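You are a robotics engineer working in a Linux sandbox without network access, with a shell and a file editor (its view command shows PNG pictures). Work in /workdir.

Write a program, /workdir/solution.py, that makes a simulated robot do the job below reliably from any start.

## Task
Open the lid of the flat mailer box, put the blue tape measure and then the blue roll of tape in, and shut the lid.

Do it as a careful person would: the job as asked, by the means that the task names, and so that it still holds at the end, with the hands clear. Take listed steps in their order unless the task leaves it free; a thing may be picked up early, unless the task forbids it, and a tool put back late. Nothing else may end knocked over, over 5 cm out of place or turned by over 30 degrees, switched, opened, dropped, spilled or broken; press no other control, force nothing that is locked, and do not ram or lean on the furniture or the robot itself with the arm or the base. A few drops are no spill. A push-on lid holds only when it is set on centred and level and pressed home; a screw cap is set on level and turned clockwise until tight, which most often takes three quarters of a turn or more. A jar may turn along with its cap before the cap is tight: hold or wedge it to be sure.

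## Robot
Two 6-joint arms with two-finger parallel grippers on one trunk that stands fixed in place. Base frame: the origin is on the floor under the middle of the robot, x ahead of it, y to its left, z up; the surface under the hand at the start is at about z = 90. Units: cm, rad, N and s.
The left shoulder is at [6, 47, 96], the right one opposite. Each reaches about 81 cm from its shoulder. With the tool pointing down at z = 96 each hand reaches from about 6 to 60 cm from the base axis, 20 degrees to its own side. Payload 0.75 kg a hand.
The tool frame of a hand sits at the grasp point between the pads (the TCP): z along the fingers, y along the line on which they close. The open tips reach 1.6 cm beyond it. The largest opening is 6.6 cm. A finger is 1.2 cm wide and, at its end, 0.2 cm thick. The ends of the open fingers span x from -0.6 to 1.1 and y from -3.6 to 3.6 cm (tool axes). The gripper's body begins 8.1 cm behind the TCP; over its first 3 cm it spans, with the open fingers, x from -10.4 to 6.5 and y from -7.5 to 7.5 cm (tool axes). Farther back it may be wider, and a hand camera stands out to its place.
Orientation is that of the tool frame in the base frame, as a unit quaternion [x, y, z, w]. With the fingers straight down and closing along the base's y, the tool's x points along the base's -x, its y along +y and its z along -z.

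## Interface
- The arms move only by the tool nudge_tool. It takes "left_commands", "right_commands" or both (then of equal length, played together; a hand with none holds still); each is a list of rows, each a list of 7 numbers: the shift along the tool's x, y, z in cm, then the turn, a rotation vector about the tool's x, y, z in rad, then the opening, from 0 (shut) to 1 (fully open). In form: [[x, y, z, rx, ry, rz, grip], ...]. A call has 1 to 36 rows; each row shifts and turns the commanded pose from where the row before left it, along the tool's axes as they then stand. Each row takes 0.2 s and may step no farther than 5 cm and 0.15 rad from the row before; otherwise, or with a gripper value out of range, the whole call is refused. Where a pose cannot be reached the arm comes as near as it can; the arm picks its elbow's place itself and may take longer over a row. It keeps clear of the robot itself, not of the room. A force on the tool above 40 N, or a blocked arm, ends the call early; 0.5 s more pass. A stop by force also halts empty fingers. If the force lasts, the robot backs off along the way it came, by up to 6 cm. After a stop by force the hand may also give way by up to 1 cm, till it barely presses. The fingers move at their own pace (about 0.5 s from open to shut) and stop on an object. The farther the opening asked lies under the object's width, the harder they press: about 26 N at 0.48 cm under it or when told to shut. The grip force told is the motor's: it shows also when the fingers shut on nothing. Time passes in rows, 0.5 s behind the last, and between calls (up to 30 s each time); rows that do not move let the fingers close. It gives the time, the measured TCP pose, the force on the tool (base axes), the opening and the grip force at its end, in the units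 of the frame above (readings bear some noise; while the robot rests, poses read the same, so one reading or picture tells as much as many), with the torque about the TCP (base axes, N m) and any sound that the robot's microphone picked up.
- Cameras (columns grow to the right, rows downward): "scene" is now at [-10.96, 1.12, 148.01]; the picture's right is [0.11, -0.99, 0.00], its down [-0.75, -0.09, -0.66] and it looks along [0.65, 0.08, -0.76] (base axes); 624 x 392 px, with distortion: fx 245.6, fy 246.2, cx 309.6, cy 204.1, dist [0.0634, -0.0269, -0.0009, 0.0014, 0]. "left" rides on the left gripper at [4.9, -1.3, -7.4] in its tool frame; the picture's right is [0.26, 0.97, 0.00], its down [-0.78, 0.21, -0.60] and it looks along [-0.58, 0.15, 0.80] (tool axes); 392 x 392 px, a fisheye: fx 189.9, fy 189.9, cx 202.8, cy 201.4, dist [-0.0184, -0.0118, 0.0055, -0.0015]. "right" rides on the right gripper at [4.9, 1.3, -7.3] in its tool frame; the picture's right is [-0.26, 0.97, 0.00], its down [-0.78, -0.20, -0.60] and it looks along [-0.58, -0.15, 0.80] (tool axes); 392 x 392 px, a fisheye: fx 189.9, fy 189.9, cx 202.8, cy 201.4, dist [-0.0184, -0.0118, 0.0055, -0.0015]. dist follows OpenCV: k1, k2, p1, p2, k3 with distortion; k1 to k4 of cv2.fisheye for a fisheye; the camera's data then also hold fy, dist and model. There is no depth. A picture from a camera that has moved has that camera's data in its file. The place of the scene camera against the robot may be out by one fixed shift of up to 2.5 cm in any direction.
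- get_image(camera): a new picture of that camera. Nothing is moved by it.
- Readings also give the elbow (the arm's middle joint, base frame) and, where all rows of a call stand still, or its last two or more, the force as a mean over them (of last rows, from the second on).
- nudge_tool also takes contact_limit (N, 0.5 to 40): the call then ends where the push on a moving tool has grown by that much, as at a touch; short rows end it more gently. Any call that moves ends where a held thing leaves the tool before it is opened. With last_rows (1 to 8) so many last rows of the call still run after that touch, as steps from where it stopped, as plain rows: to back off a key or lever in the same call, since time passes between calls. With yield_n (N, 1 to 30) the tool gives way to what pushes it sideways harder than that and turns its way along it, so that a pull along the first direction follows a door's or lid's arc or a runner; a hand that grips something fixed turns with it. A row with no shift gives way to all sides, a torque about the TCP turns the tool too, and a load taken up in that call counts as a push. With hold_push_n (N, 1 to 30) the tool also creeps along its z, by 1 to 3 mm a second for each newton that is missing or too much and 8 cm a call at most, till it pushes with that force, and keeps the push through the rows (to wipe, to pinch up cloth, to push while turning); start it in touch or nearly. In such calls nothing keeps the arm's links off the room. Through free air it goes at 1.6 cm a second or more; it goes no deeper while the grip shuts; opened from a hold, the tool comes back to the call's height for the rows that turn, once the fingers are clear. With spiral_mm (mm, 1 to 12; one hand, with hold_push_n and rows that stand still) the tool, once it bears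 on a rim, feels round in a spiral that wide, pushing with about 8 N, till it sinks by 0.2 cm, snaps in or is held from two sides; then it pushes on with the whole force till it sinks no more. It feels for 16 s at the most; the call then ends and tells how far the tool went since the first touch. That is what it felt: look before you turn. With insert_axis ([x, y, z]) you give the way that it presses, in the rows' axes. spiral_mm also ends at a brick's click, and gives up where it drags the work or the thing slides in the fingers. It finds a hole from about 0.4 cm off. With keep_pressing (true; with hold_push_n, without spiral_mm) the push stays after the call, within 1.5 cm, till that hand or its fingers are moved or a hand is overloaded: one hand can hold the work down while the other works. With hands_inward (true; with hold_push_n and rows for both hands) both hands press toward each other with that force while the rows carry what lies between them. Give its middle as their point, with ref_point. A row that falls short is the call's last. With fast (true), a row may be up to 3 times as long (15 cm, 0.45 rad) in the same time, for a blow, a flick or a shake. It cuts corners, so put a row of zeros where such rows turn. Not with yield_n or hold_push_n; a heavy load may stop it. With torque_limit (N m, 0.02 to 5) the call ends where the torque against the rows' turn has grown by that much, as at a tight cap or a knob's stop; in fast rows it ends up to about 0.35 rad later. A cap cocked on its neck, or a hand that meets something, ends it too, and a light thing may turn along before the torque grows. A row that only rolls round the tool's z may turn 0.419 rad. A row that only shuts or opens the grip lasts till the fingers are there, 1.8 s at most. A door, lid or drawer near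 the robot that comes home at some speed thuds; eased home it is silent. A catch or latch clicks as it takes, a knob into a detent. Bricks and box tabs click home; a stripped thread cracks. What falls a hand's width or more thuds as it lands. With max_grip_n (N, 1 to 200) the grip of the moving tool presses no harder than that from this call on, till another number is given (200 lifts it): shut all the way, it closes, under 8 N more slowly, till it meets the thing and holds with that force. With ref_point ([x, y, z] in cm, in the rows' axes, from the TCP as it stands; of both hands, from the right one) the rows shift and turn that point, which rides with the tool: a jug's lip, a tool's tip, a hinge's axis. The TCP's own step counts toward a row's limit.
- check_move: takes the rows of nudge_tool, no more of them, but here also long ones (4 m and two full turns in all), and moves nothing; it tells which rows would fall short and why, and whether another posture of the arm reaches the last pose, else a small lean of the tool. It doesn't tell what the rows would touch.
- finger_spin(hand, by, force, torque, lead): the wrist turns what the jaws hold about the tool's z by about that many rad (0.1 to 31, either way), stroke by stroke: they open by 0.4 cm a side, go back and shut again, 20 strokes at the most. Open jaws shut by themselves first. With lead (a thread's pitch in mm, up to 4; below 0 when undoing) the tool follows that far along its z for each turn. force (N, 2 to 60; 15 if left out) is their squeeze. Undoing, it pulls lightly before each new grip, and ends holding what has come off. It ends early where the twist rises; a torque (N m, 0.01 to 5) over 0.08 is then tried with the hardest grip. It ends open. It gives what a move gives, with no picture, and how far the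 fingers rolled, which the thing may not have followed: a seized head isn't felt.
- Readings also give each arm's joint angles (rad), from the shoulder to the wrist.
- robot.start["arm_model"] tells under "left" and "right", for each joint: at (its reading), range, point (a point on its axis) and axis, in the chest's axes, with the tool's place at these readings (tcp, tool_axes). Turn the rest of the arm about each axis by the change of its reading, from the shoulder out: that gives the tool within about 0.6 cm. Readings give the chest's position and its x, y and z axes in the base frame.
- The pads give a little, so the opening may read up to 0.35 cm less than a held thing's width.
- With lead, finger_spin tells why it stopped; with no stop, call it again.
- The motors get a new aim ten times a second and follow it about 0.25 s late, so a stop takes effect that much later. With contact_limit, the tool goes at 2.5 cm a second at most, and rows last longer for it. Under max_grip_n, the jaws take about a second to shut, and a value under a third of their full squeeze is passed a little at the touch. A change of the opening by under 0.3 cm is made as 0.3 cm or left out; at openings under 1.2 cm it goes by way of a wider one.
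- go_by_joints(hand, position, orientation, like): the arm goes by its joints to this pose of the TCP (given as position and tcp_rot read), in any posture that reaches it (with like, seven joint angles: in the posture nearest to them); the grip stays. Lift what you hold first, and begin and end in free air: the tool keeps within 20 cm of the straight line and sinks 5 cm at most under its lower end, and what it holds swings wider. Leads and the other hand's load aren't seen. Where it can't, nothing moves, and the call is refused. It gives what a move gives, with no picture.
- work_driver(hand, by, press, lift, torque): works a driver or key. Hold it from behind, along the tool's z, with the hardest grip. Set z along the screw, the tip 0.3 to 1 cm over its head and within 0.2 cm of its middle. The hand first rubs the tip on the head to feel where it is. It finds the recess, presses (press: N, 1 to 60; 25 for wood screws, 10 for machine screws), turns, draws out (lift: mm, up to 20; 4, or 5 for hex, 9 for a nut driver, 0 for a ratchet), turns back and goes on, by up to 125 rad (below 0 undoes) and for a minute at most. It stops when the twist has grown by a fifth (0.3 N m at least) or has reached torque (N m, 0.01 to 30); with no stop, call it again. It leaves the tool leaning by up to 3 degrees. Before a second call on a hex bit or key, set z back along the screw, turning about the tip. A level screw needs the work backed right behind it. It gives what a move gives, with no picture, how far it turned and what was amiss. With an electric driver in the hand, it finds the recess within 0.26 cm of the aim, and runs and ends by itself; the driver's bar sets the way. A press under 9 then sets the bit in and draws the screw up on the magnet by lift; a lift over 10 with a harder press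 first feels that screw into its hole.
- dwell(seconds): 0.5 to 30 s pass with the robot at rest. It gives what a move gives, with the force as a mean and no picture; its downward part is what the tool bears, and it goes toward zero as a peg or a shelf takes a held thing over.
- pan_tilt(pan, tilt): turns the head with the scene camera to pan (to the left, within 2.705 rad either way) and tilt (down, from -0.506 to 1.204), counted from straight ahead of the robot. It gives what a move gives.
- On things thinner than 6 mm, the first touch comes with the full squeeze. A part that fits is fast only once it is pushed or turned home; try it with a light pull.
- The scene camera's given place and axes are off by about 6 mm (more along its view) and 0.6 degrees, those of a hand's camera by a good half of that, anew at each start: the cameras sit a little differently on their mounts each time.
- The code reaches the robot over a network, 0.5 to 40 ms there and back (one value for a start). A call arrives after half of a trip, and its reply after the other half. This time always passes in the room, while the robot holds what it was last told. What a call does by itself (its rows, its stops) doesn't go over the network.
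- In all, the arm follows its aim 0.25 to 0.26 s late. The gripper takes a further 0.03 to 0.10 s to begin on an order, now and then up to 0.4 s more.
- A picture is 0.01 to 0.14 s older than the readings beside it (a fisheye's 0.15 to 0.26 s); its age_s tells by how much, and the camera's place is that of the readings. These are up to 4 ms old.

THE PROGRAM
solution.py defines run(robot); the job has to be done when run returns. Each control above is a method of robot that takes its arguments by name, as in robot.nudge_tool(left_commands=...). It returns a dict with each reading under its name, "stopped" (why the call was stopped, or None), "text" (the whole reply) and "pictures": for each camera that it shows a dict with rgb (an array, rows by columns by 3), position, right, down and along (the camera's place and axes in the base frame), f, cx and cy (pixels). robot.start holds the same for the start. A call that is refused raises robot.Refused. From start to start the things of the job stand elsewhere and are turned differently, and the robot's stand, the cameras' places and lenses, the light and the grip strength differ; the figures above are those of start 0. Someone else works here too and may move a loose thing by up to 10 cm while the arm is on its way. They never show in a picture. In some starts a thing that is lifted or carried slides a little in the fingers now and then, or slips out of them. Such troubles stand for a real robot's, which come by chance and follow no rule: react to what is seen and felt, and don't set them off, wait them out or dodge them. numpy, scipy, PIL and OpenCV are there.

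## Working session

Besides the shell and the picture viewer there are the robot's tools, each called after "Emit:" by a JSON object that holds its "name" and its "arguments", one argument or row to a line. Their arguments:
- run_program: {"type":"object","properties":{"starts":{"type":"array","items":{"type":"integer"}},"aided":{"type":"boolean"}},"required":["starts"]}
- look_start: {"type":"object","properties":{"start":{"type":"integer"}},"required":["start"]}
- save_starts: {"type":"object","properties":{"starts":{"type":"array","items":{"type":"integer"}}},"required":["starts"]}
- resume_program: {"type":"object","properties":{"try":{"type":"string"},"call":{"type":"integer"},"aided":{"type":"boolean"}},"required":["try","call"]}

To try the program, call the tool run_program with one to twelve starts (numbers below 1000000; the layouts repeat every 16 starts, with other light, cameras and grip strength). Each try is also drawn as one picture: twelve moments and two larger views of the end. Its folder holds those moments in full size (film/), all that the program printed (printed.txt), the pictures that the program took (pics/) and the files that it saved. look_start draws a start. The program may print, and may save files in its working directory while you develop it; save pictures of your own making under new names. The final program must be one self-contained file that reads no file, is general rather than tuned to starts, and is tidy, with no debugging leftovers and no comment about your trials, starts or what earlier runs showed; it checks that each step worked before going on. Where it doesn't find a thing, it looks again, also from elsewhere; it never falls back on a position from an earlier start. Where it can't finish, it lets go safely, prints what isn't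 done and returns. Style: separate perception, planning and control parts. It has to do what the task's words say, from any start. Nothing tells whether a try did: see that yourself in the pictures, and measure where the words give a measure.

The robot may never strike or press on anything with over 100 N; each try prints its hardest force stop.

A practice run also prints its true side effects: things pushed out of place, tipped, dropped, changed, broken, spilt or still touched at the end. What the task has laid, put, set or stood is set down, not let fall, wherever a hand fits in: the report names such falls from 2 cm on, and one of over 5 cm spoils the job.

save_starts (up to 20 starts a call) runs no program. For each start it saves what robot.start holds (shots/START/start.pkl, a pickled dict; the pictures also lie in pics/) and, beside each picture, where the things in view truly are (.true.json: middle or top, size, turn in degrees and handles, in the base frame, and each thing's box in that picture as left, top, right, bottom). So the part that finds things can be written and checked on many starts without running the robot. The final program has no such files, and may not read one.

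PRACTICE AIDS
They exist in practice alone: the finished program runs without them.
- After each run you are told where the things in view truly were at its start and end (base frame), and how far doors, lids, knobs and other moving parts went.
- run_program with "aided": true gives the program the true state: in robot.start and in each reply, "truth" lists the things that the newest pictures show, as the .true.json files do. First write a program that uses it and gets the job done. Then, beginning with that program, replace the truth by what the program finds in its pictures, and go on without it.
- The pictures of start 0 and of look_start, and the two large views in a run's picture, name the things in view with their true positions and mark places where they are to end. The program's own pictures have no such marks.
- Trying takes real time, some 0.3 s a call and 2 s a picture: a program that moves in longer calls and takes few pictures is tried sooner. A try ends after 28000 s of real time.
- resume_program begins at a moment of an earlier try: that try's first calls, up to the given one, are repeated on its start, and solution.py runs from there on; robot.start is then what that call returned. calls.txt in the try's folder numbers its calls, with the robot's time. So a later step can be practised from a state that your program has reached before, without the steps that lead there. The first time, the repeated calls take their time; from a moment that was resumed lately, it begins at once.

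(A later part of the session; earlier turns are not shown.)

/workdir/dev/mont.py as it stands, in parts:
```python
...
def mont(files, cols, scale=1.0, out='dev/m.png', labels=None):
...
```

```bash
cd /workdir && cat src/d_plan.py
```

```text
# ======================================================================================
# Planning
# ======================================================================================

ARM_RADIUS = 4.0
NO_WAY = 1000.0


def shortfall(value, wanted):
    """Cost of having less of a margin than wanted: 0 when there is enough, 1 when there is none."""
    return np.maximum(1 - value / wanted, 0) ** 2


class Arm:
    """Elbow-up inverse kinematics of one arm, to judge poses by."""

    def __init__(self, side, start):
        model = start["arm_model"][side]
        points = np.array(model["point"]) + start["chest position"]
        self.shoulder = points[1]
        upper, fore = points[3] - points[1], points[5] - points[3]
        self.upper, self.fore = length(upper), length(fore)
        self.hand = length(np.array(model["tcp"]) - model["point"][5])
        self.limits = np.array(model["range"])[[1, 3, 4, 5, 6]]
        self.shoulder_zero = model["at"][1] + np.arctan2(upper[2], upper[0])
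        self.elbow_zero = model["at"][3] - np.arccos(dot(unit(upper), unit(fore)))

    def posture(self, poses):
        """Elbow, wrist, and the angles of the five joints after the first."""
        pointing = poses[..., :3, 2]
        wrist = origin(poses) - self.hand * pointing
        span = wrist - self.shoulder
        outward = unit(span * (1, 1, 0))
        reach = length(span)
        cosine = (self.upper ** 2 + reach ** 2 - self.fore ** 2) / (2 * self.upper * reach)
        rise = np.arcsin(span[..., 2] / reach) + np.arccos(np.clip(cosine, -1, 1))
        upper = outward * np.cos(rise)[..., None] + Z * np.sin(rise)[..., None]
        elbow = self.shoulder + self.upper * upper
        fore = unit(wrist - elbow)
        elbow_axis, wrist_axis = np.cross(Z, outward), unit(np.cross(fore, pointing))

        def angle_about(axis, a, b):
            return np.arctan2(dot(np.cross(a, b), axis), dot(a, b))

        joints = np.stack([self.shoulder_zero - rise, self.elbow_zero + angle_about(elbow_axis, upper, fore),
                           angle_about(fore, elbow_axis, wrist_axis), angle_about(wrist_axis, fore, pointing),
                           angle_about(pointing, wrist_axis, poses[..., :3, 1])], -1)
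        return elbow, wrist, joints

    def strain(self, poses):
        """Cost of poses near the end of the reach, a joint's limit or a singular posture."""
        _, wrist, joints = self.posture(poses)
        span = wrist - self.shoulder
        to_limit = np.minimum(joints - self.limits[:, 0], self.limits[:, 1] - joints)
        margins = np.stack([(self.upper + self.fore - 0.6 - length(span)) / 3.0,
                            (length(span[..., :2]) - 9) / 10.0,
                            (span[..., 0] + 3) / 8.0,
                            (joints[..., 3] - 0.25) / 0.35,
                            (to_limit[..., [0, 1, 3]].min(-1) - 0.04) / 0.2,
                            (to_limit[..., [2, 4]].min(-1) - 0.2) / 0.6], -1)
        return 3 * shortfall(margins, 1).sum(-1) + NO_WAY * (margins.min(-1) < 0)

    def link_points(self, poses):
        """Points along the forearm and the upper arm."""
        elbow, wrist, _ = self.posture(poses)
        steps = np.linspace(0, 1, 6)[:, None]
        return np.concatenate([wrist[..., None, :] + steps * (elbow - wrist)[..., None, :],
                               elbow[..., None, :] + steps[1:4] * (self.shoulder - elbow)[..., None, :]], -2)


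@dataclass
class Room:
    """What a hand has to keep clear of: known blocks, and other clutter (anything with a distance)."""
    blocks: list
    clutter: object

    def distance(self, points):
        return np.min([solid.distance(points) for solid in self.blocks + [self.clutter]], 0)

    def clearance(self, poses, balls):
        return (self.distance(transform(poses, balls[:, :3])) - balls[:, 3]).min(-1)

    def cost(self, arm, poses, balls):
        """Cost of holding the tool, with these balls round it, at each of the poses."""
        cost = arm.strain(poses)
        fit = cost < NO_WAY
        if fit.any():
            chosen = poses[fit]
            links = arm.link_points(chosen)
            link_room = np.minimum(self.distance(links), links[..., 2] - BENCH_Z).min(-1) - ARM_RADIUS
            body_height = (transform(chosen, BODY_BALLS[:, :3])[..., 2] - BODY_BALLS[:, 3]).min(-1)
            cost[fit] += crowding(np.min([self.clearance(chosen, balls), link_room, body_height - BENCH_Z], 0))
        return cost


def crowding(clearance):
    return 2 * shortfall(clearance, 4.0) + 20 * shortfall(clearance, 1.8)


def between(start, end, long_way=False):
    """Poses on a straight line; the lean from straight down and the yaw change evenly along it."""
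    def lean_and_yaw(pose):
        pointing = pose[:3, 2]
        lean = unit(np.cross(-Z, pointing)) * np.arccos(np.clip(-pointing[2], -1, 1))
        level = twist(-lean) @ pose @ DOWN
        return lean, np.arctan2(level[1, 0], level[0, 0])

    (lean0, yaw0), (lean1, yaw1) = lean_and_yaw(start), lean_and_yaw(end)
    swing = wrap(yaw1 - yaw0)
    if long_way:
        swing -= np.sign(swing) * 2 * np.pi
    way = origin(end) - origin(start)
    count = int(max(length(way) / 2.0, (abs(swing) + length(lean1 - lean0)) / 0.1)) + 1
    part = np.arange(1, count + 1) / count
    return (shift(*(origin(start) + part[:, None] * way).T) @ twist(lean0 + part[:, None] * (lean1 - lean0))
            @ turn(Z, yaw0 + part * swing) @ DOWN)


def plan_travel(arm, room, start, goal, balls):
    """A free path from start to goal: straight, or over a higher level, or round a point aside."""
    def raised(pose, height):
        return shift(z=max(height - pose[2, 3], 0)) @ pose

    routes = [[start, goal]]
    lowest = min(start[2, 3], goal[2, 3])
    for height in lowest + np.array([2.5, 5, 7.5, 10, 13, 16, 20]):
        routes.append([start, raised(start, height), raised(goal, height), goal])
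    for x, y, height in itertools.product((28, 36), (14, 28), (108, 114)):
        aside = shift(x, np.sign(arm.shoulder[1]) * y, height) @ DOWN
        routes.append([start, aside, raised(goal, height), goal])
        routes.append([start, raised(start, height), aside, goal])
    best_cost, best = NO_WAY, None
    for route, long_way in itertools.product(routes, (False, True)):
        swings = [length(rotation_vector(np.linalg.inv(a) @ b)) for a, b in zip(route, route[1:])]
        if long_way and max(swings) < 0.5:
            continue
        path = np.concatenate([between(a, b, long_way and swing == max(swings))
                               for a, b, swing in zip(route, route[1:], swings)])
        costs = room.cost(arm, path, balls)
        cost = costs.max() + 0.15 * costs.sum() + 0.05 * len(path)
        if cost < best_cost:
            best_cost, best = cost, path
    if best is None:
        raise Trouble("found no way for the arm")
    return best


# ---- the lid ----

FORK_DEPTH, FORK_STANDOFF = 3.2, 7.5


def fork_pose(box, lid_angle, radius, flip, pitch, slant):
    """Tool pose with the lid's edge midway between the open fingers.

    pitch tips the fingers out of the lid's plane, slant turns them within it.
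    """
    tip = TIP_REACH * np.cos(slant)
    inward = FORK_DEPTH - tip * np.cos(pitch) + FULL_OPENING / 2 * np.abs(np.sin(pitch))
    above = tip * np.sin(pitch) - FORK_DEPTH * np.tan(pitch) / 2
    return (box.lid_pose(lid_angle) @ shift(radius, HALF_LENGTH - inward, above)
            @ turn(X, pitch) @ turn(Z, slant) @ turn(X, np.pi / 2) @ turn(Z, flip))


def backed_off(pose):
    return pose @ shift(z=-FORK_STANDOFF)


@dataclass
class Swing:
    """How the fork stands on the lid at each angle of a swing."""
    angles: np.ndarray
    radius: float
    flip: float
    pitches: np.ndarray
    slants: np.ndarray

    def poses(self, box, angles):
        order = np.argsort(self.angles)
        pitch, slant = (np.interp(angles, self.angles[order], values[order]) for values in (self.pitches, self.slants))
        return fork_pose(box, angles, self.radius, self.flip, pitch, slant)


def plan_swing(arm, room, box, end_angle, leave_at_end):
    """The cheapest way to fork the lid where it is and to swing it to end_angle."""
    angles = np.linspace(box.lid, end_angle, int(abs(end_angle - box.lid) / (13 * DEG)) + 2)
    pitch, slant = grid(np.arange(-30, 36, 7.2) * DEG, np.arange(-40, 51, 10) * DEG)
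    change = np.hypot(pitch[:, None] - pitch, slant[:, None] - slant)
    change = np.where(change < 13 * DEG, 10 * change ** 2, NO_WAY)
    balls = hand_balls(FULL_OPENING)
    best_cost, best = NO_WAY, None
    for radius, flip in itertools.product((13, 15.5, 18, 20.5, 23), (0, np.pi)):
        total, trail = None, []
        for angle in angles:
            poses = fork_pose(box, angle, radius, flip, pitch, slant)
            lid = replace(box, lid=angle).lid_block(half_thickness=2.0)
            body_room = (lid.distance(transform(poses, BODY_BALLS[:, :3])) - BODY_BALLS[:, 3]).min(-1)
            cost = room.cost(arm, poses, balls) + crowding(body_room + 1) + 2 * pitch ** 2 + 0.5 * slant ** 2
            if angle == angles[0] or (angle == angles[-1] and leave_at_end):
                cost = 2 * cost + room.cost(arm, backed_off(poses), balls)
            if total is None:
                total = cost
            else:
                trail.append(np.argmin(total + change, 1))
                total = cost + np.min(total + change, 1)
        cost = total.min() + 0.05 * (23 - radius) ** 2
        if cost < best_cost:
            picks = [total.argmin()]
            for back in reversed(trail):
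                picks.insert(0, back[picks[0]])
            best_cost, best = cost, Swing(angles, radius, flip, pitch[picks], slant[picks])
    if best is None:
        raise Trouble("the lid is out of reach")
    best.cost = best_cost
    return best


# ---- the things ----

LEANS = np.array([0, 10, 20, 28, 36, 44]) * DEG
HOVER = 7.0


def grip_pose(shape, yaw, along, lean):
    """Tool pose in a thing's frame; the hand leans back about the line on which the fingers close."""
    height = shape.tip_height + 0.6 * np.cos(lean) + TIP_HALF_WIDTH * np.abs(np.sin(lean))
    return turn(Z, yaw) @ shift(along, 0, height) @ turn(Y, -lean) @ DOWN @ shift(-PAD_MIDDLE, 0, 0.6 - TIP_REACH)


def lean_cost(lean):
    return 4 * lean ** 2


def release_opening(shape):
    return min(shape.width + 2.0, FULL_OPENING)


def vertical_cost(arm, room, poses, balls, rise):
    """Cost of poses that are reached from straight above."""
    cost = room.cost(arm, poses, balls)
    for height in (rise / 2, rise):
        fit = cost < NO_WAY
        cost[fit] = np.maximum(cost[fit], room.cost(arm, shift(z=height) @ poses[fit], balls))
    return cost


@dataclass
class Grip:
    in_thing: np.ndarray
    lean: float
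    opening: float
    cost: float


def plan_grip(arm, room, thing, lean):
    shape = thing.shape
    yaw, along = grid(shape.grip_yaws, shape.grip_shifts)
    in_thing = grip_pose(shape, yaw, along, lean)
    poses = thing.pose() @ in_thing
    wrist_roll = arm.posture(poses)[2][:, 4]
    grips = []
    for opening in shape.openings:
        cost = (vertical_cost(arm, room, poses, hand_balls(opening), HOVER)
                + np.abs(along) + (FULL_OPENING - opening) + 0.2 * wrist_roll ** 2)
        grips.append(Grip(in_thing[cost.argmin()], lean, opening, cost.min()))
    return min(grips, key=lambda grip: grip.cost)


def drop_options(arm, room, box, shape, in_thing, count):
    """The best poses in the box for a thing that is held so, and their costs."""
    across, along, skew = grid(np.arange(-10, 10.1, 2.0), np.arange(-15, 15.1, 1.5), np.arange(-45, 46, 15) * DEG)
    spots = transform(box.pose(), np.column_stack([across, along, np.full(len(along), CARD)]))
    outward = spots - arm.shoulder
    yaw = np.arctan2(outward[:, 1], outward[:, 0]) + skew - np.arctan2(-in_thing[0, 1], in_thing[1, 1])
    places = shift(*spots.T) @ turn(Z, yaw)
    balls = hand_balls(release_opening(shape))
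    cost = (0.3 * skew ** 2 + 4 * shortfall(HALF_LENGTH - along, 12.0) + room.cost(arm, places @ in_thing, balls)
            + crowding(room.distance(transform(places, shape.hull[::2])).min(-1)))
    best = np.argsort(cost)[:count]
    places, cost = places[best], cost[best]
    return places, cost + vertical_cost(arm, room, shift(z=4.0) @ places @ in_thing, balls, 7.0) / 2


def hindrance(arm, room, box, later_shape):
    """A function that tells how much harder a thing's place in the box makes it to put in a later one."""
    balls = np.vstack([hand_balls(FULL_OPENING), (0, 0, 0, later_shape.width / 2)])
    tools, costs = [], []
    for lean in LEANS:
        in_thing = grip_pose(later_shape, 0, 0, lean)
        places, cost = drop_options(arm, room, box, later_shape, in_thing, 60)
        tools.append(places @ in_thing)
        costs.append(cost + lean_cost(lean))
    costs = np.concatenate(costs)
    best = np.argsort(costs)[:120]
    centres = transform(np.concatenate(tools)[best], balls[:, :3])

    def extra_cost(block):
        return np.min(costs[best] + crowding((block.distance(centres) - balls[:, 3]).min(-1))) - costs.min()

    return extra_cost


def plan_drop(arm, room, box, shape, in_thing, extra_cost=None):
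    """The best pose in the box for a thing that is held so, and its cost."""
    places, cost = drop_options(arm, room, box, shape, in_thing, 80)
    if extra_cost:
        cost += [extra_cost(Block(place, shape.hull.min(0), shape.hull.max(0))) for place in places]
    return places[cost.argmin()], cost.min()


def plan_transfer(arm, room, box, thing, extra_cost):
    """A grip that suits both the place where the thing is and a place in the box."""
    grips = [plan_grip(arm, room, thing, lean) for lean in LEANS]
    costs = [grip.cost + lean_cost(lean) + plan_drop(arm, room, box, thing.shape, grip.in_thing, extra_cost)[1]
             for grip, lean in zip(grips, LEANS)]
    if min(costs) >= NO_WAY:
        raise Trouble(f"the {thing.shape.name} cannot be reached and brought into the box")
    return grips[int(np.argmin(costs))]
```

```bash
cd /workdir && cat src/e_control.py dev/stub_job.py dev/cam.py dev/mont.py dev/show.py
```

```text
# ======================================================================================
# Control
# ======================================================================================

MAX_ROWS = 36
GRIP_FORCE = 22.0


class Link:
    """The robot together with its latest readings."""

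    def __init__(self, robot):
        self.robot = robot
        self.start = robot.start
        self.readings = dict(robot.start)

    def call(self, control, **arguments):
        reply = getattr(self.robot, control)(**arguments)
        self.readings.update(reply)
        return reply

    def tool_pose(self, side):
        pose = shift(*self.readings[f"{side}_position"])
        pose[:3, :3] = Rotation.from_quat(self.readings[f"{side}_tcp_rot"]).as_matrix()
        return pose

    def width(self, side):
        return self.readings[f"{side}_width"]


class Hand:
    """Moves one hand along poses given in the base frame."""

    def __init__(self, link, side):
        self.link, self.side = link, side
        self.arm = Arm(side, link.start)
        self.home = self.aim = self.pose()
        self.trim = np.zeros(3)
        self.opening = FULL_OPENING

    def pose(self):
        return self.link.tool_pose(self.side)

    def width(self):
        return self.link.width(self.side)

    def play(self, rows, **options):
        commands = [[*map(float, row), self.opening / FULL_OPENING] for row in rows]
        return self.link.call("nudge_tool", **{f"{self.side}_commands": commands}, **options)

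    def follow(self, path, step=2.5, **options):
        """Goes through the poses at up to step cm a row. Returns why it was stopped, or None."""
        rows, aims = [], []
        aim = self.aim
        for pose in shift(*self.trim) @ np.reshape(path, (-1, 4, 4)):
            change = np.linalg.inv(aim) @ pose
            spin = rotation_vector(change)
            count = int(max(length(origin(change)) / step, length(spin) / 0.13)) + 1
            for k in range(count):
                move = twist(-spin * k / count)[:3, :3] @ origin(change) / count
                rows.append([*move, *spin / count])
                aim = aim @ shift(*move) @ twist(spin / count)
                aims.append(aim)
        for first in range(0, len(rows), MAX_ROWS):
            batch = rows[first:first + MAX_ROWS]
            reply = self.play(batch, **options)
            self.aim = aims[first + len(batch) - 1]
            why = reply["stopped"] or ("out of reach" if "out of reach" in reply["text"] else None)
            if why:
                self.aim, self.trim = self.pose(), np.zeros(3)
                return why
        return None

    def move(self, path, **options):
        why = self.follow(path, **options)
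        if why:
            raise Trouble(f"the {self.side} hand was stopped: {why}")

    def travel(self, room, goal, load=None):
        """Goes to the goal by a free way; load are the balls round a thing in the hand."""
        balls = hand_balls(self.width())
        if load is not None:
            balls = np.vstack([balls, load])
        path = plan_travel(self.arm, room, shift(*-self.trim) @ self.aim, goal, balls)
        self.trim = np.zeros(3)
        self.move(path)

    def settle(self, goal, tolerance=0.3, weights=(1, 1, 1)):
        """Goes to a goal nearby and takes out what the soft joints leave of the way."""
        self.move(goal, step=1.5)
        for _ in range(3):
            error = (origin(goal) - origin(self.pose())) * weights
            if length(error) < tolerance:
                break
            self.trim = np.clip(self.trim + 0.8 * error, -2, 2)
            self.move(goal, step=1.5)

    def set_fingers(self, opening, **options):
        self.opening = opening
        return self.play([np.zeros(6)], **options)


import pickle
class TC:
    def __init__(s,bl): s.bl=bl
    def distance(s,p): return np.min([b.distance(p) for b in s.bl],0)
class Job:
    def __init__(s,robot):
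        s.link=Link(robot); s.hands={h:Hand(s.link,h) for h in('left','right')}; s.T={}; s.shots=[]; s.note(robot.start)
    def note(s,o):
        for t in o.get('truth',[]): s.T[t['name']]=t
        b=s.T['white-lined mailer box']; s.box=Box(*b['centre'][:2],(b['yaw']-90)*DEG,s.T['white-lined mailer box lid']['now']*DEG)
        s.things={sh.name:Thing(sh,*s.T[n]['centre'][:2],s.T[n]['yaw']*DEG,s.T[n]['foot_top_z'][0]) for sh,n in((MEASURE,'tape measure'),(ROLL,'insulating tape roll')) if n in s.T}
    def look(s,cam,tag):
        o=s.link.call('get_image',camera=cam); s.note(o)
        s.shots.append(dict(tag=tag,cam=cam,pic=o['pictures'][cam],readings={k:v for k,v in s.link.readings.items() if k not in('pictures','truth','text','arm_model')},truth=dict(s.T),seen=[t['name'] for t in o['truth']]))
    def room(s,without=None,lid=True):
        g=s.T['staple gun']; P=shift(*g['centre'][:2],90)@turn(Z,g['yaw']*DEG)
        cl=TC([Block(P,(-9.7,-1.6,0),(9.7,1.6,12)),Block(P,(-8,-1.6,0),(4,1.6,16.5)),Block(shift(),(s.box.x+20,-100,90),(200,100,110))])
        return Room(s.box.wall_blocks()+[s.box.flap_block()]+([s.box.lid_block()] if lid else [])+[t.block() for n,t in s.things.items() if n!=without],cl)
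    def state(s,tag):
        if tag in('start','gripped','forked','down') or tag.startswith('before'): return
        print(tag,'box %.1f %.1f %.0f lid %.1f flap %s'%(s.box.x,s.box.y,s.box.heading/DEG,s.box.lid/DEG,s.T.get('white-lined mailer box end flap',{}).get('now')),[(s.T[n]['centre'],s.T[n]['yaw'],s.T[n]['tilt']) for n in('tape measure','insulating tape roll')])
    def fork(s,H,end,leave):
        sw=plan_swing(H.arm,s.room(lid=False),s.box,end,leave)
        p0=sw.poses(s.box,s.box.lid)
        H.travel(s.room(),backed_off(p0)); H.settle(backed_off(p0)); s.look(H.side,'prefork'); s.look('scene','prefork')
        p0=sw.poses(s.box,s.box.lid)
        H.settle(p0); s.look(H.side,'fork'); s.state('forked')
        return sw
    def swing(s,H,sw,a,b):
        box=s.box; print('swing r',sw.radius,'flip',round(sw.flip),'pitch',(sw.pitches/DEG).round(),'slant',(sw.slants/DEG).round())
        out=[]
        for part in np.array_split(np.linspace(a,b,int(abs(b-a)/(3.5*DEG))+2)[1:],5):
            H.move(sw.poses(box,part)); s.look('scene','swinging'); out.append('%.0f:(%.1f %.1f %.0f lid %.0f)'%(part[-1]/DEG,s.box.x,s.box.y,s.box.heading/DEG,s.box.lid/DEG))
        print(*out); s.look(H.side,'swung')
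    def run(s):
        s.link.call('pan_tilt',pan=0.0,tilt=0.8); s.look('scene','start'); s.state('start')
        L,R=s.hands['left'],s.hands['right']; near=np.cos(s.box.heading)>0
        ye=s.box.y+21
        for x,y,z,yaw,lean in((36,ye+13,113,-90,0),(42,ye+16,113,0,15)):
            L.travel(s.room(),shift(x,y,z)@turn(Z,yaw*DEG)@turn(Y,-lean*DEG)@DOWN); s.look('left','survey')
        s.look('scene','survey')
        if near:
            R.move(between(R.aim,shift(20,-88,113)@turn(Z,-70*DEG)@DOWN))
        H=L if near else R; end=(150 if near else 108)*DEG
        if not near:
            R.travel(s.room(),shift(s.box.x,s.box.y-21-10,113)@turn(Z,90*DEG)@DOWN); s.look('right','survey')
        sw=s.fork(H,end,near); s.swing(H,sw,0,end)
        if near:
            H.move(backed_off(sw.poses(s.box,end)),step=1.5); s.look(H.side,'left lid')
        for sh in(MEASURE,ROLL):
            s.pack(L,sh)
        L.travel(s.room(),shift(36,ye+13,113)@turn(Z,-90*DEG)@DOWN); s.look('left','packed'); s.look('scene','packed')
        if near: sw=s.fork(H,0,True); end=s.box.lid
        s.swing(H,sw,end,0)
        H.move(backed_off(sw.poses(s.box,0)),step=1.5); s.look(H.side,'left lid')
        H.travel(s.room(),H.home); s.look('scene','end'); s.state('end')
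    def pack(s,H,sh):
        for attempt in range(3):
            s.look('scene','before pick'); s.state('before '+sh.name)
            th=s.things[sh.name]; room=s.room(sh.name)
            extra=hindrance(H.arm,room,s.box,ROLL) if sh is MEASURE else None
            g=plan_transfer(H.arm,room,s.box,th,extra); H.opening=g.opening
            H.travel(s.room(),shift(z=HOVER)@th.pose()@g.in_thing); s.look(H.side,'hover '+sh.name)
            if np.hypot(th.x-s.things[sh.name].x,th.y-s.things[sh.name].y)>1: s.state('MOVED'); continue
            top=sh.hull[:,2].max()-sh.tip_height
            goal=th.pose()@g.in_thing
            H.settle(shift(z=top+1.0)@goal,0.2); s.look(H.side,'near '+sh.name)
            H.settle(goal,0.25); s.look(H.side,'at '+sh.name); print('lean',round(g.lean/DEG),'F',s.link.readings['left_force'],'err',np.round(origin(H.pose())-origin(goal),2),'trim',H.trim.round(2))
            H.set_fingers(0,max_grip_n=GRIP_FORCE); print('width',H.width()); s.look(H.side,'grip '+sh.name); s.state('gripped')
            place,_=plan_drop(H.arm,room,s.box,sh,g.in_thing,extra); tool=place@g.in_thing
            try:
                H.move(shift(z=2.5)@goal,step=1.0); pass
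                load=np.column_stack([to_local(g.in_thing,sh.hull[::2]),np.zeros(len(sh.hull[::2]))])
                H.travel(room,shift(z=2.5)@tool,load); pass
                s.look(H.side,'over '+sh.name); s.state('over')
            except Trouble as e:
                print('TROUBLE',e,H.width()); s.look(H.side,'lost '+sh.name); s.look('scene','lost'); s.state('lost'); H.set_fingers(6.6); H.move(shift(z=6)@H.aim); continue
            H.settle(shift(z=1.5)@tool,0.4)
            print('down',H.follow(shift(z=-0.5)@tool,step=0.4,contact_limit=7),np.round(origin(H.pose())-origin(tool),2),s.link.readings['left_force'])
            s.look(H.side,'down '+sh.name); s.state('down')
            H.set_fingers(release_opening(sh)); H.move(shift(z=11)@tool,step=1.5); s.look(H.side,'placed '+sh.name); s.state('placed')
            H.opening=6.6
            return
def run(robot):
    j=Job(robot)
    try: j.run()
    finally: pickle.dump(dict(start=robot.start,shots=j.shots),open('shots.pkl','wb'))
import numpy as np, cv2, pickle, json
from scipy.spatial.transform import Rotation as Rot
from scipy.optimize import least_squares
np.set_printoptions(precision=2, suppress=True, linewidth=200)
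def proj(pic,P,dp=np.zeros(3),dr=np.zeros(3)):
    R=Rot.from_rotvec(dr).as_matrix()@np.column_stack([pic['right'],pic['down'],pic['along']])
    c=(np.atleast_2d(P)-pic['position']-dp)@R
    d=pic['dist']
    if pic['model']=='fisheye':
        r=np.hypot(c[:,0],c[:,1])+1e-12; t=np.arctan2(r,c[:,2]); t2=t*t
        s=t*(1+d[0]*t2+d[1]*t2**2+d[2]*t2**3+d[3]*t2**4)/r
        x,y=c[:,0]*s,c[:,1]*s
    else:
        a,b=c[:,0]/c[:,2],c[:,1]/c[:,2]; r2=a*a+b*b; k=1+d[0]*r2+d[1]*r2**2+d[4]*r2**3
        x=a*k+2*d[2]*a*b+d[3]*(r2+2*a*a); y=b*k+d[2]*(r2+2*b*b)+2*d[3]*a*b
    return np.column_stack([pic['f']*x+pic['cx'],pic['fy']*y+pic['cy']])
def corners(t):
    s=np.array(t['size'])/2; c=np.array([[a,b,d] for a in(-1,1) for b in(-1,1) for d in(-1,1)])*s
    return Rot.from_euler('z',t['yaw'],degrees=True).apply(c)+t['centre']
def load(i): return pickle.load(open(f'/workdir/shots/{i}/start.pkl','rb'))
def truth(i,c): return json.load(open(f'/workdir/shots/{i}/pics/000_{c}.true.json'))['things']
import sys, cv2, numpy as np
def mont(files, cols, scale=1.0, out='dev/m.png', labels=None):
    ims=[cv2.imread(f) if isinstance(f,str) else f for f in files]
    ims=[cv2.resize(i,None,fx=scale,fy=scale,interpolation=cv2.INTER_CUBIC if scale>1 else cv2.INTER_AREA) for i in ims]
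    h=max(i.shape[0] for i in ims); w=max(i.shape[1] for i in ims)
    rows=(len(ims)+cols-1)//cols
    M=np.zeros((rows*h,cols*w,3),np.uint8)
    for k,i in enumerate(ims):
        i=i.copy()
        if labels: cv2.putText(i,str(labels[k]),(4,16),0,0.55,(0,255,255),2)
        M[k//cols*h:k//cols*h+i.shape[0],k%cols*w:k%cols*w+i.shape[1]]=i
    cv2.imwrite(out,M)
import sys,pickle; sys.path.insert(0,'/workdir/dev')
from mont import *
def show(items,cols=4,scale=1.0,out='/workdir/dev/m0.png'):
    ims=[];lab=[]
    for run,idx in items:
        S=pickle.load(open(f'/workdir/runs/{run}/shots.pkl','rb'))['shots']
        for i in idx:
            im=S[i]['pic']['rgb'][:,:,::-1]
            if S[i]['cam']=='scene': im=im[:,116:508]
            ims.append(im.copy()); lab.append(f"{run[-2:]}:{i} {S[i]['tag']}")
    mont(ims,cols,scale,out,lab)
if __name__=='__main__':
    S=pickle.load(open(f'/workdir/runs/{sys.argv[1]}/shots.pkl','rb'))['shots']
    print([(i,s['cam'][0],s['tag']) for i,s in enumerate(S)])
```

```bash
cd /workdir && ls runs runs/* | head -100; python3 dev/show.py 005_start12; python3 dev/show.py 005_start3; cat shots/12/pics/000_scene.true.json | head -80
```

```text
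runs:
002_start0
003_start8
004_start1
004_start8
005_start12
005_start14
005_start17
005_start3

runs/002_start0:
calls.txt
film
film.png
log.pkl
pics
printed.txt
solution.py

runs/003_start8:
calls.txt
film
film.png
log.pkl
pics
printed.txt
solution.py

runs/004_start1:
calls.txt
film
film.png
pics
printed.txt
shots.pkl
solution.py

runs/004_start8:
calls.txt
film
film.png
pics
printed.txt
shots.pkl
solution.py

runs/005_start12:
calls.txt
film
film.png
pics
printed.txt
shots.pkl
solution.py

runs/005_start14:
calls.txt
film
film.png
pics
printed.txt
shots.pkl
solution.py

runs/005_start17:
calls.txt
film
film.png
pics
printed.txt
shots.pkl
solution.py

runs/005_start3:
calls.txt
film
film.png
pics
printed.txt
shots.pkl
solution.py
[(0, 's', 'start'), (1, 'l', 'survey'), (2, 'l', 'survey'), (3, 's', 'survey'), (4, 'l', 'prefork'), (5, 's', 'prefork'), (6, 'l', 'fork'), (7, 's', 'swinging'), (8, 's', 'swinging'), (9, 's', 'swinging'), (10, 's', 'swinging'), (11, 's', 'swinging'), (12, 'l', 'swung'), (13, 'l', 'left lid'), (14, 's', 'before pick'), (15, 'l', 'hover tape measure'), (16, 'l', 'near tape measure'), (17, 'l', 'at tape measure'), (18, 'l', 'grip tape measure'), (19, 'l', 'lost tape measure'), (20, 's', 'lost'), (21, 's', 'before pick'), (22, 'l', 'hover tape measure'), (23, 'l', 'near tape measure')]
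[(0, 's', 'start'), (1, 'l', 'survey'), (2, 'l', 'survey'), (3, 's', 'survey'), (4, 'r', 'survey'), (5, 'r', 'prefork'), (6, 's', 'prefork'), (7, 'r', 'fork'), (8, 's', 'swinging'), (9, 's', 'swinging'), (10, 's', 'swinging'), (11, 's', 'swinging'), (12, 's', 'swinging'), (13, 'r', 'swung'), (14, 's', 'before pick'), (15, 'l', 'hover tape measure'), (16, 'l', 'near tape measure'), (17, 'l', 'at tape measure'), (18, 'l', 'grip tape measure'), (19, 'l', 'over tape measure'), (20, 'l', 'down tape measure'), (21, 'l', 'placed tape measure'), (22, 's', 'before pick'), (23, 'l', 'hover roll of tape'), (24, 'l', 'near roll of tape'), (25, 'l', 'at roll of tape'), (26, 'l', 'grip roll of tape'), (27, 'l', 'over roll of tape'), (28, 'l', 'down roll of tape'), (29, 'l', 'placed roll of tape'), (30, 'l', 'packed'), (31, 's', 'packed'), (32, 's', 'swinging'), (33, 's', 'swinging'), (34, 's', 'swinging'), (35, 's', 'swinging'), (36, 's', 'swinging'), (37, 'r', 'swung'), (38, 'r', 'left lid'), (39, 's', 'end')]
{"time_s": 0.0, "things": [{"name": "white-lined mailer box lid", "centre": [37.7, -12.8, 99.0], "handles": [[51.0, 5.9, 99.0]], "moves": "turns", "axis": [-0.09, -1.0, 0.0], "pivot": [23.3, -11.5, 99.0], "now": -0.0, "shut_open": [0.0, 150.0], "box": [296, 150, 483, 254]}, {"name": "tape measure", "centre": [27.1, 16.0, 93.3], "size": [7.2, 3.2, 6.7], "yaw": -125.0, "tilt": 1, "foot_top_z": [90.0, 96.7], "box": [262, 213, 288, 243]}, {"name": "white-lined mailer box", "centre": [37.7, -12.8, 94.4], "size": [42.0, 29.0, 8.8], "yaw": 85.0, "tilt": 0, "foot_top_z": [90.0, 98.8], "box": [296, 222, 482, 273]}, {"name": "insulating tape roll", "centre": [42.3, 15.4, 90.9], "size": [5.8, 5.0, 1.9], "yaw": 114.0, "tilt": 0, "foot_top_z": [90.0, 91.9], "box": [278, 185, 296, 202]}, {"name":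 "cable reel fourth socket flap", "centre": [56.8, 59.4, 106.4], "handles": [[54.6, 61.1, 107.2]], "moves": "turns", "axis": [0.18, -0.19, 0.97], "pivot": [58.4, 57.7, 105.8], "now": 0.0, "shut_open": [0.0, 95.0], "box": [145, 105, 170, 124]}, {"name": "cable reel first socket flap", "centre": [60.4, 55.3, 109.6], "handles": [[60.6, 54.4, 112.3]], "moves": "turns", "axis": [0.64, -0.72, -0.26], "pivot": [60.1, 55.8, 107.2], "now": 0.0, "shut_open": [0.0, 95.0], "box": [159, 90, 181, 112]}, {"name": "staple gun lever", "centre": [54.8, 30.6, 103.2], "handles": [[54.1, 26.0, 105.7]], "moves": "turns", "axis": [0.99, -0.16, 0.0], "pivot": [55.6, 35.4, 101.0], "now": -0.0, "shut_open": [0.0, 22.0], "box": [233, 128, 263, 141]}, {"name": "cable reel third socket flap", "centre": [58.8, 57.0, 100.9], "handles": [[58.0, 57.2, 98.2]], "moves": "turns", "axis": [-0.64, 0.72, 0.26], "pivot": [59.4, 56.6, 103.3], "now": -0.0, "shut_open": [0.0, 95.0], "box": [163, 116, 183, 137]}, {"name": "cable reel second socket flap", "centre": [62.5, 53.0, 104.1], "handles": [[64.0, 50.6, 103.3]], "moves": "turns", "axis": [-0.18, 0.19, -0.97], "pivot": [61.0, 54.8, 104.7], "now": -0.0, "shut_open": [0.0, 95.0], "box": [174, 105, 198, 123]}, {"name": "staple gun", "centre": [54.5, 28.6, 96.1], "size": [19.3, 2.8, 12.2], "yaw": -99.0, "tilt": 0, "foot_top_z": [90.0, 102.2], "box": [223, 133, 283, 175]}, {"name": "tape gun", "centre": [42.6, -74.9, 93.3], "size": [14.2, 22.2, 6.4], "yaw": -86.0, "tilt": 4, "foot_top_z": [89.5, 97.1], "box": [573, 179, 646, 255]}, {"name": "tape gun tape roll", "centre": [49.8, -68.8, 92.8], "moves": "turns", "axis": [0.01, 0.06, 1.0], "pivot": [49.8, -68.8, 92.6], "now": 0.1, "shut_open": [0.0, 360.0], "box": [544, 177, 600, 213]}, {"name": "order box long front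 flap", "centre": [60.4, -25.0, 104.6], "handles": [[59.6, -25.0, 107.4]], "moves": "turns", "axis": [0.0, -1.0, 0.0], "pivot": [61.7, -25.0, 100.8], "now": 108.0, "shut_open": [0.0, 190.0], "box": [381, 119, 473, 144]}, {"name": "cable reel drum", "centre": [65.4, 61.3, 105.2], "handles": [[57.6, 57.1, 95.0]], "moves": "turns", "axis": [0.74, 0.67, 0.0], "pivot": [65.6, 61.5, 105.2], "now": 0.0, "shut_open": [0.0, 360.0], "box": [118, 59, 208, 149]}, {"name": "tape gun", "centre": [63.8, -53.6, 93.3], "size": [14.2, 22.2, 6.4], "yaw": -112.0, "tilt": 4, "foot_top_z": [89.5, 97.1], "box": [475, 134, 530, 186]}, {"name": "white-lined mailer box end flap", "centre": [28.3, 11.5, 94.6], "handles": [[30.7, 13.5, 94.6]], "moves": "turns", "axis": [0.0, 0.0, 1.0], "pivot": [25.5, 9.2, 90.0], "now": 43.0, "shut_open": [0.0, 120.0], "box": [284, 203, 297, 238]}]}
```

```bash
cd /workdir && python3 -c "
import sys; sys.path.insert(0,'dev')
from mont import *
mont([f'shots/{i}/pics/000_scene.png' for i in range(0,8)],2,1.2,'dev/m0.png',list(range(0,8)))
mont([f'shots/{i}/pics/000_scene.png' for i in range(8,16)],2,1.2,'dev/m1.png',list(range(8,16)))
"
```

```text
(no output)
```

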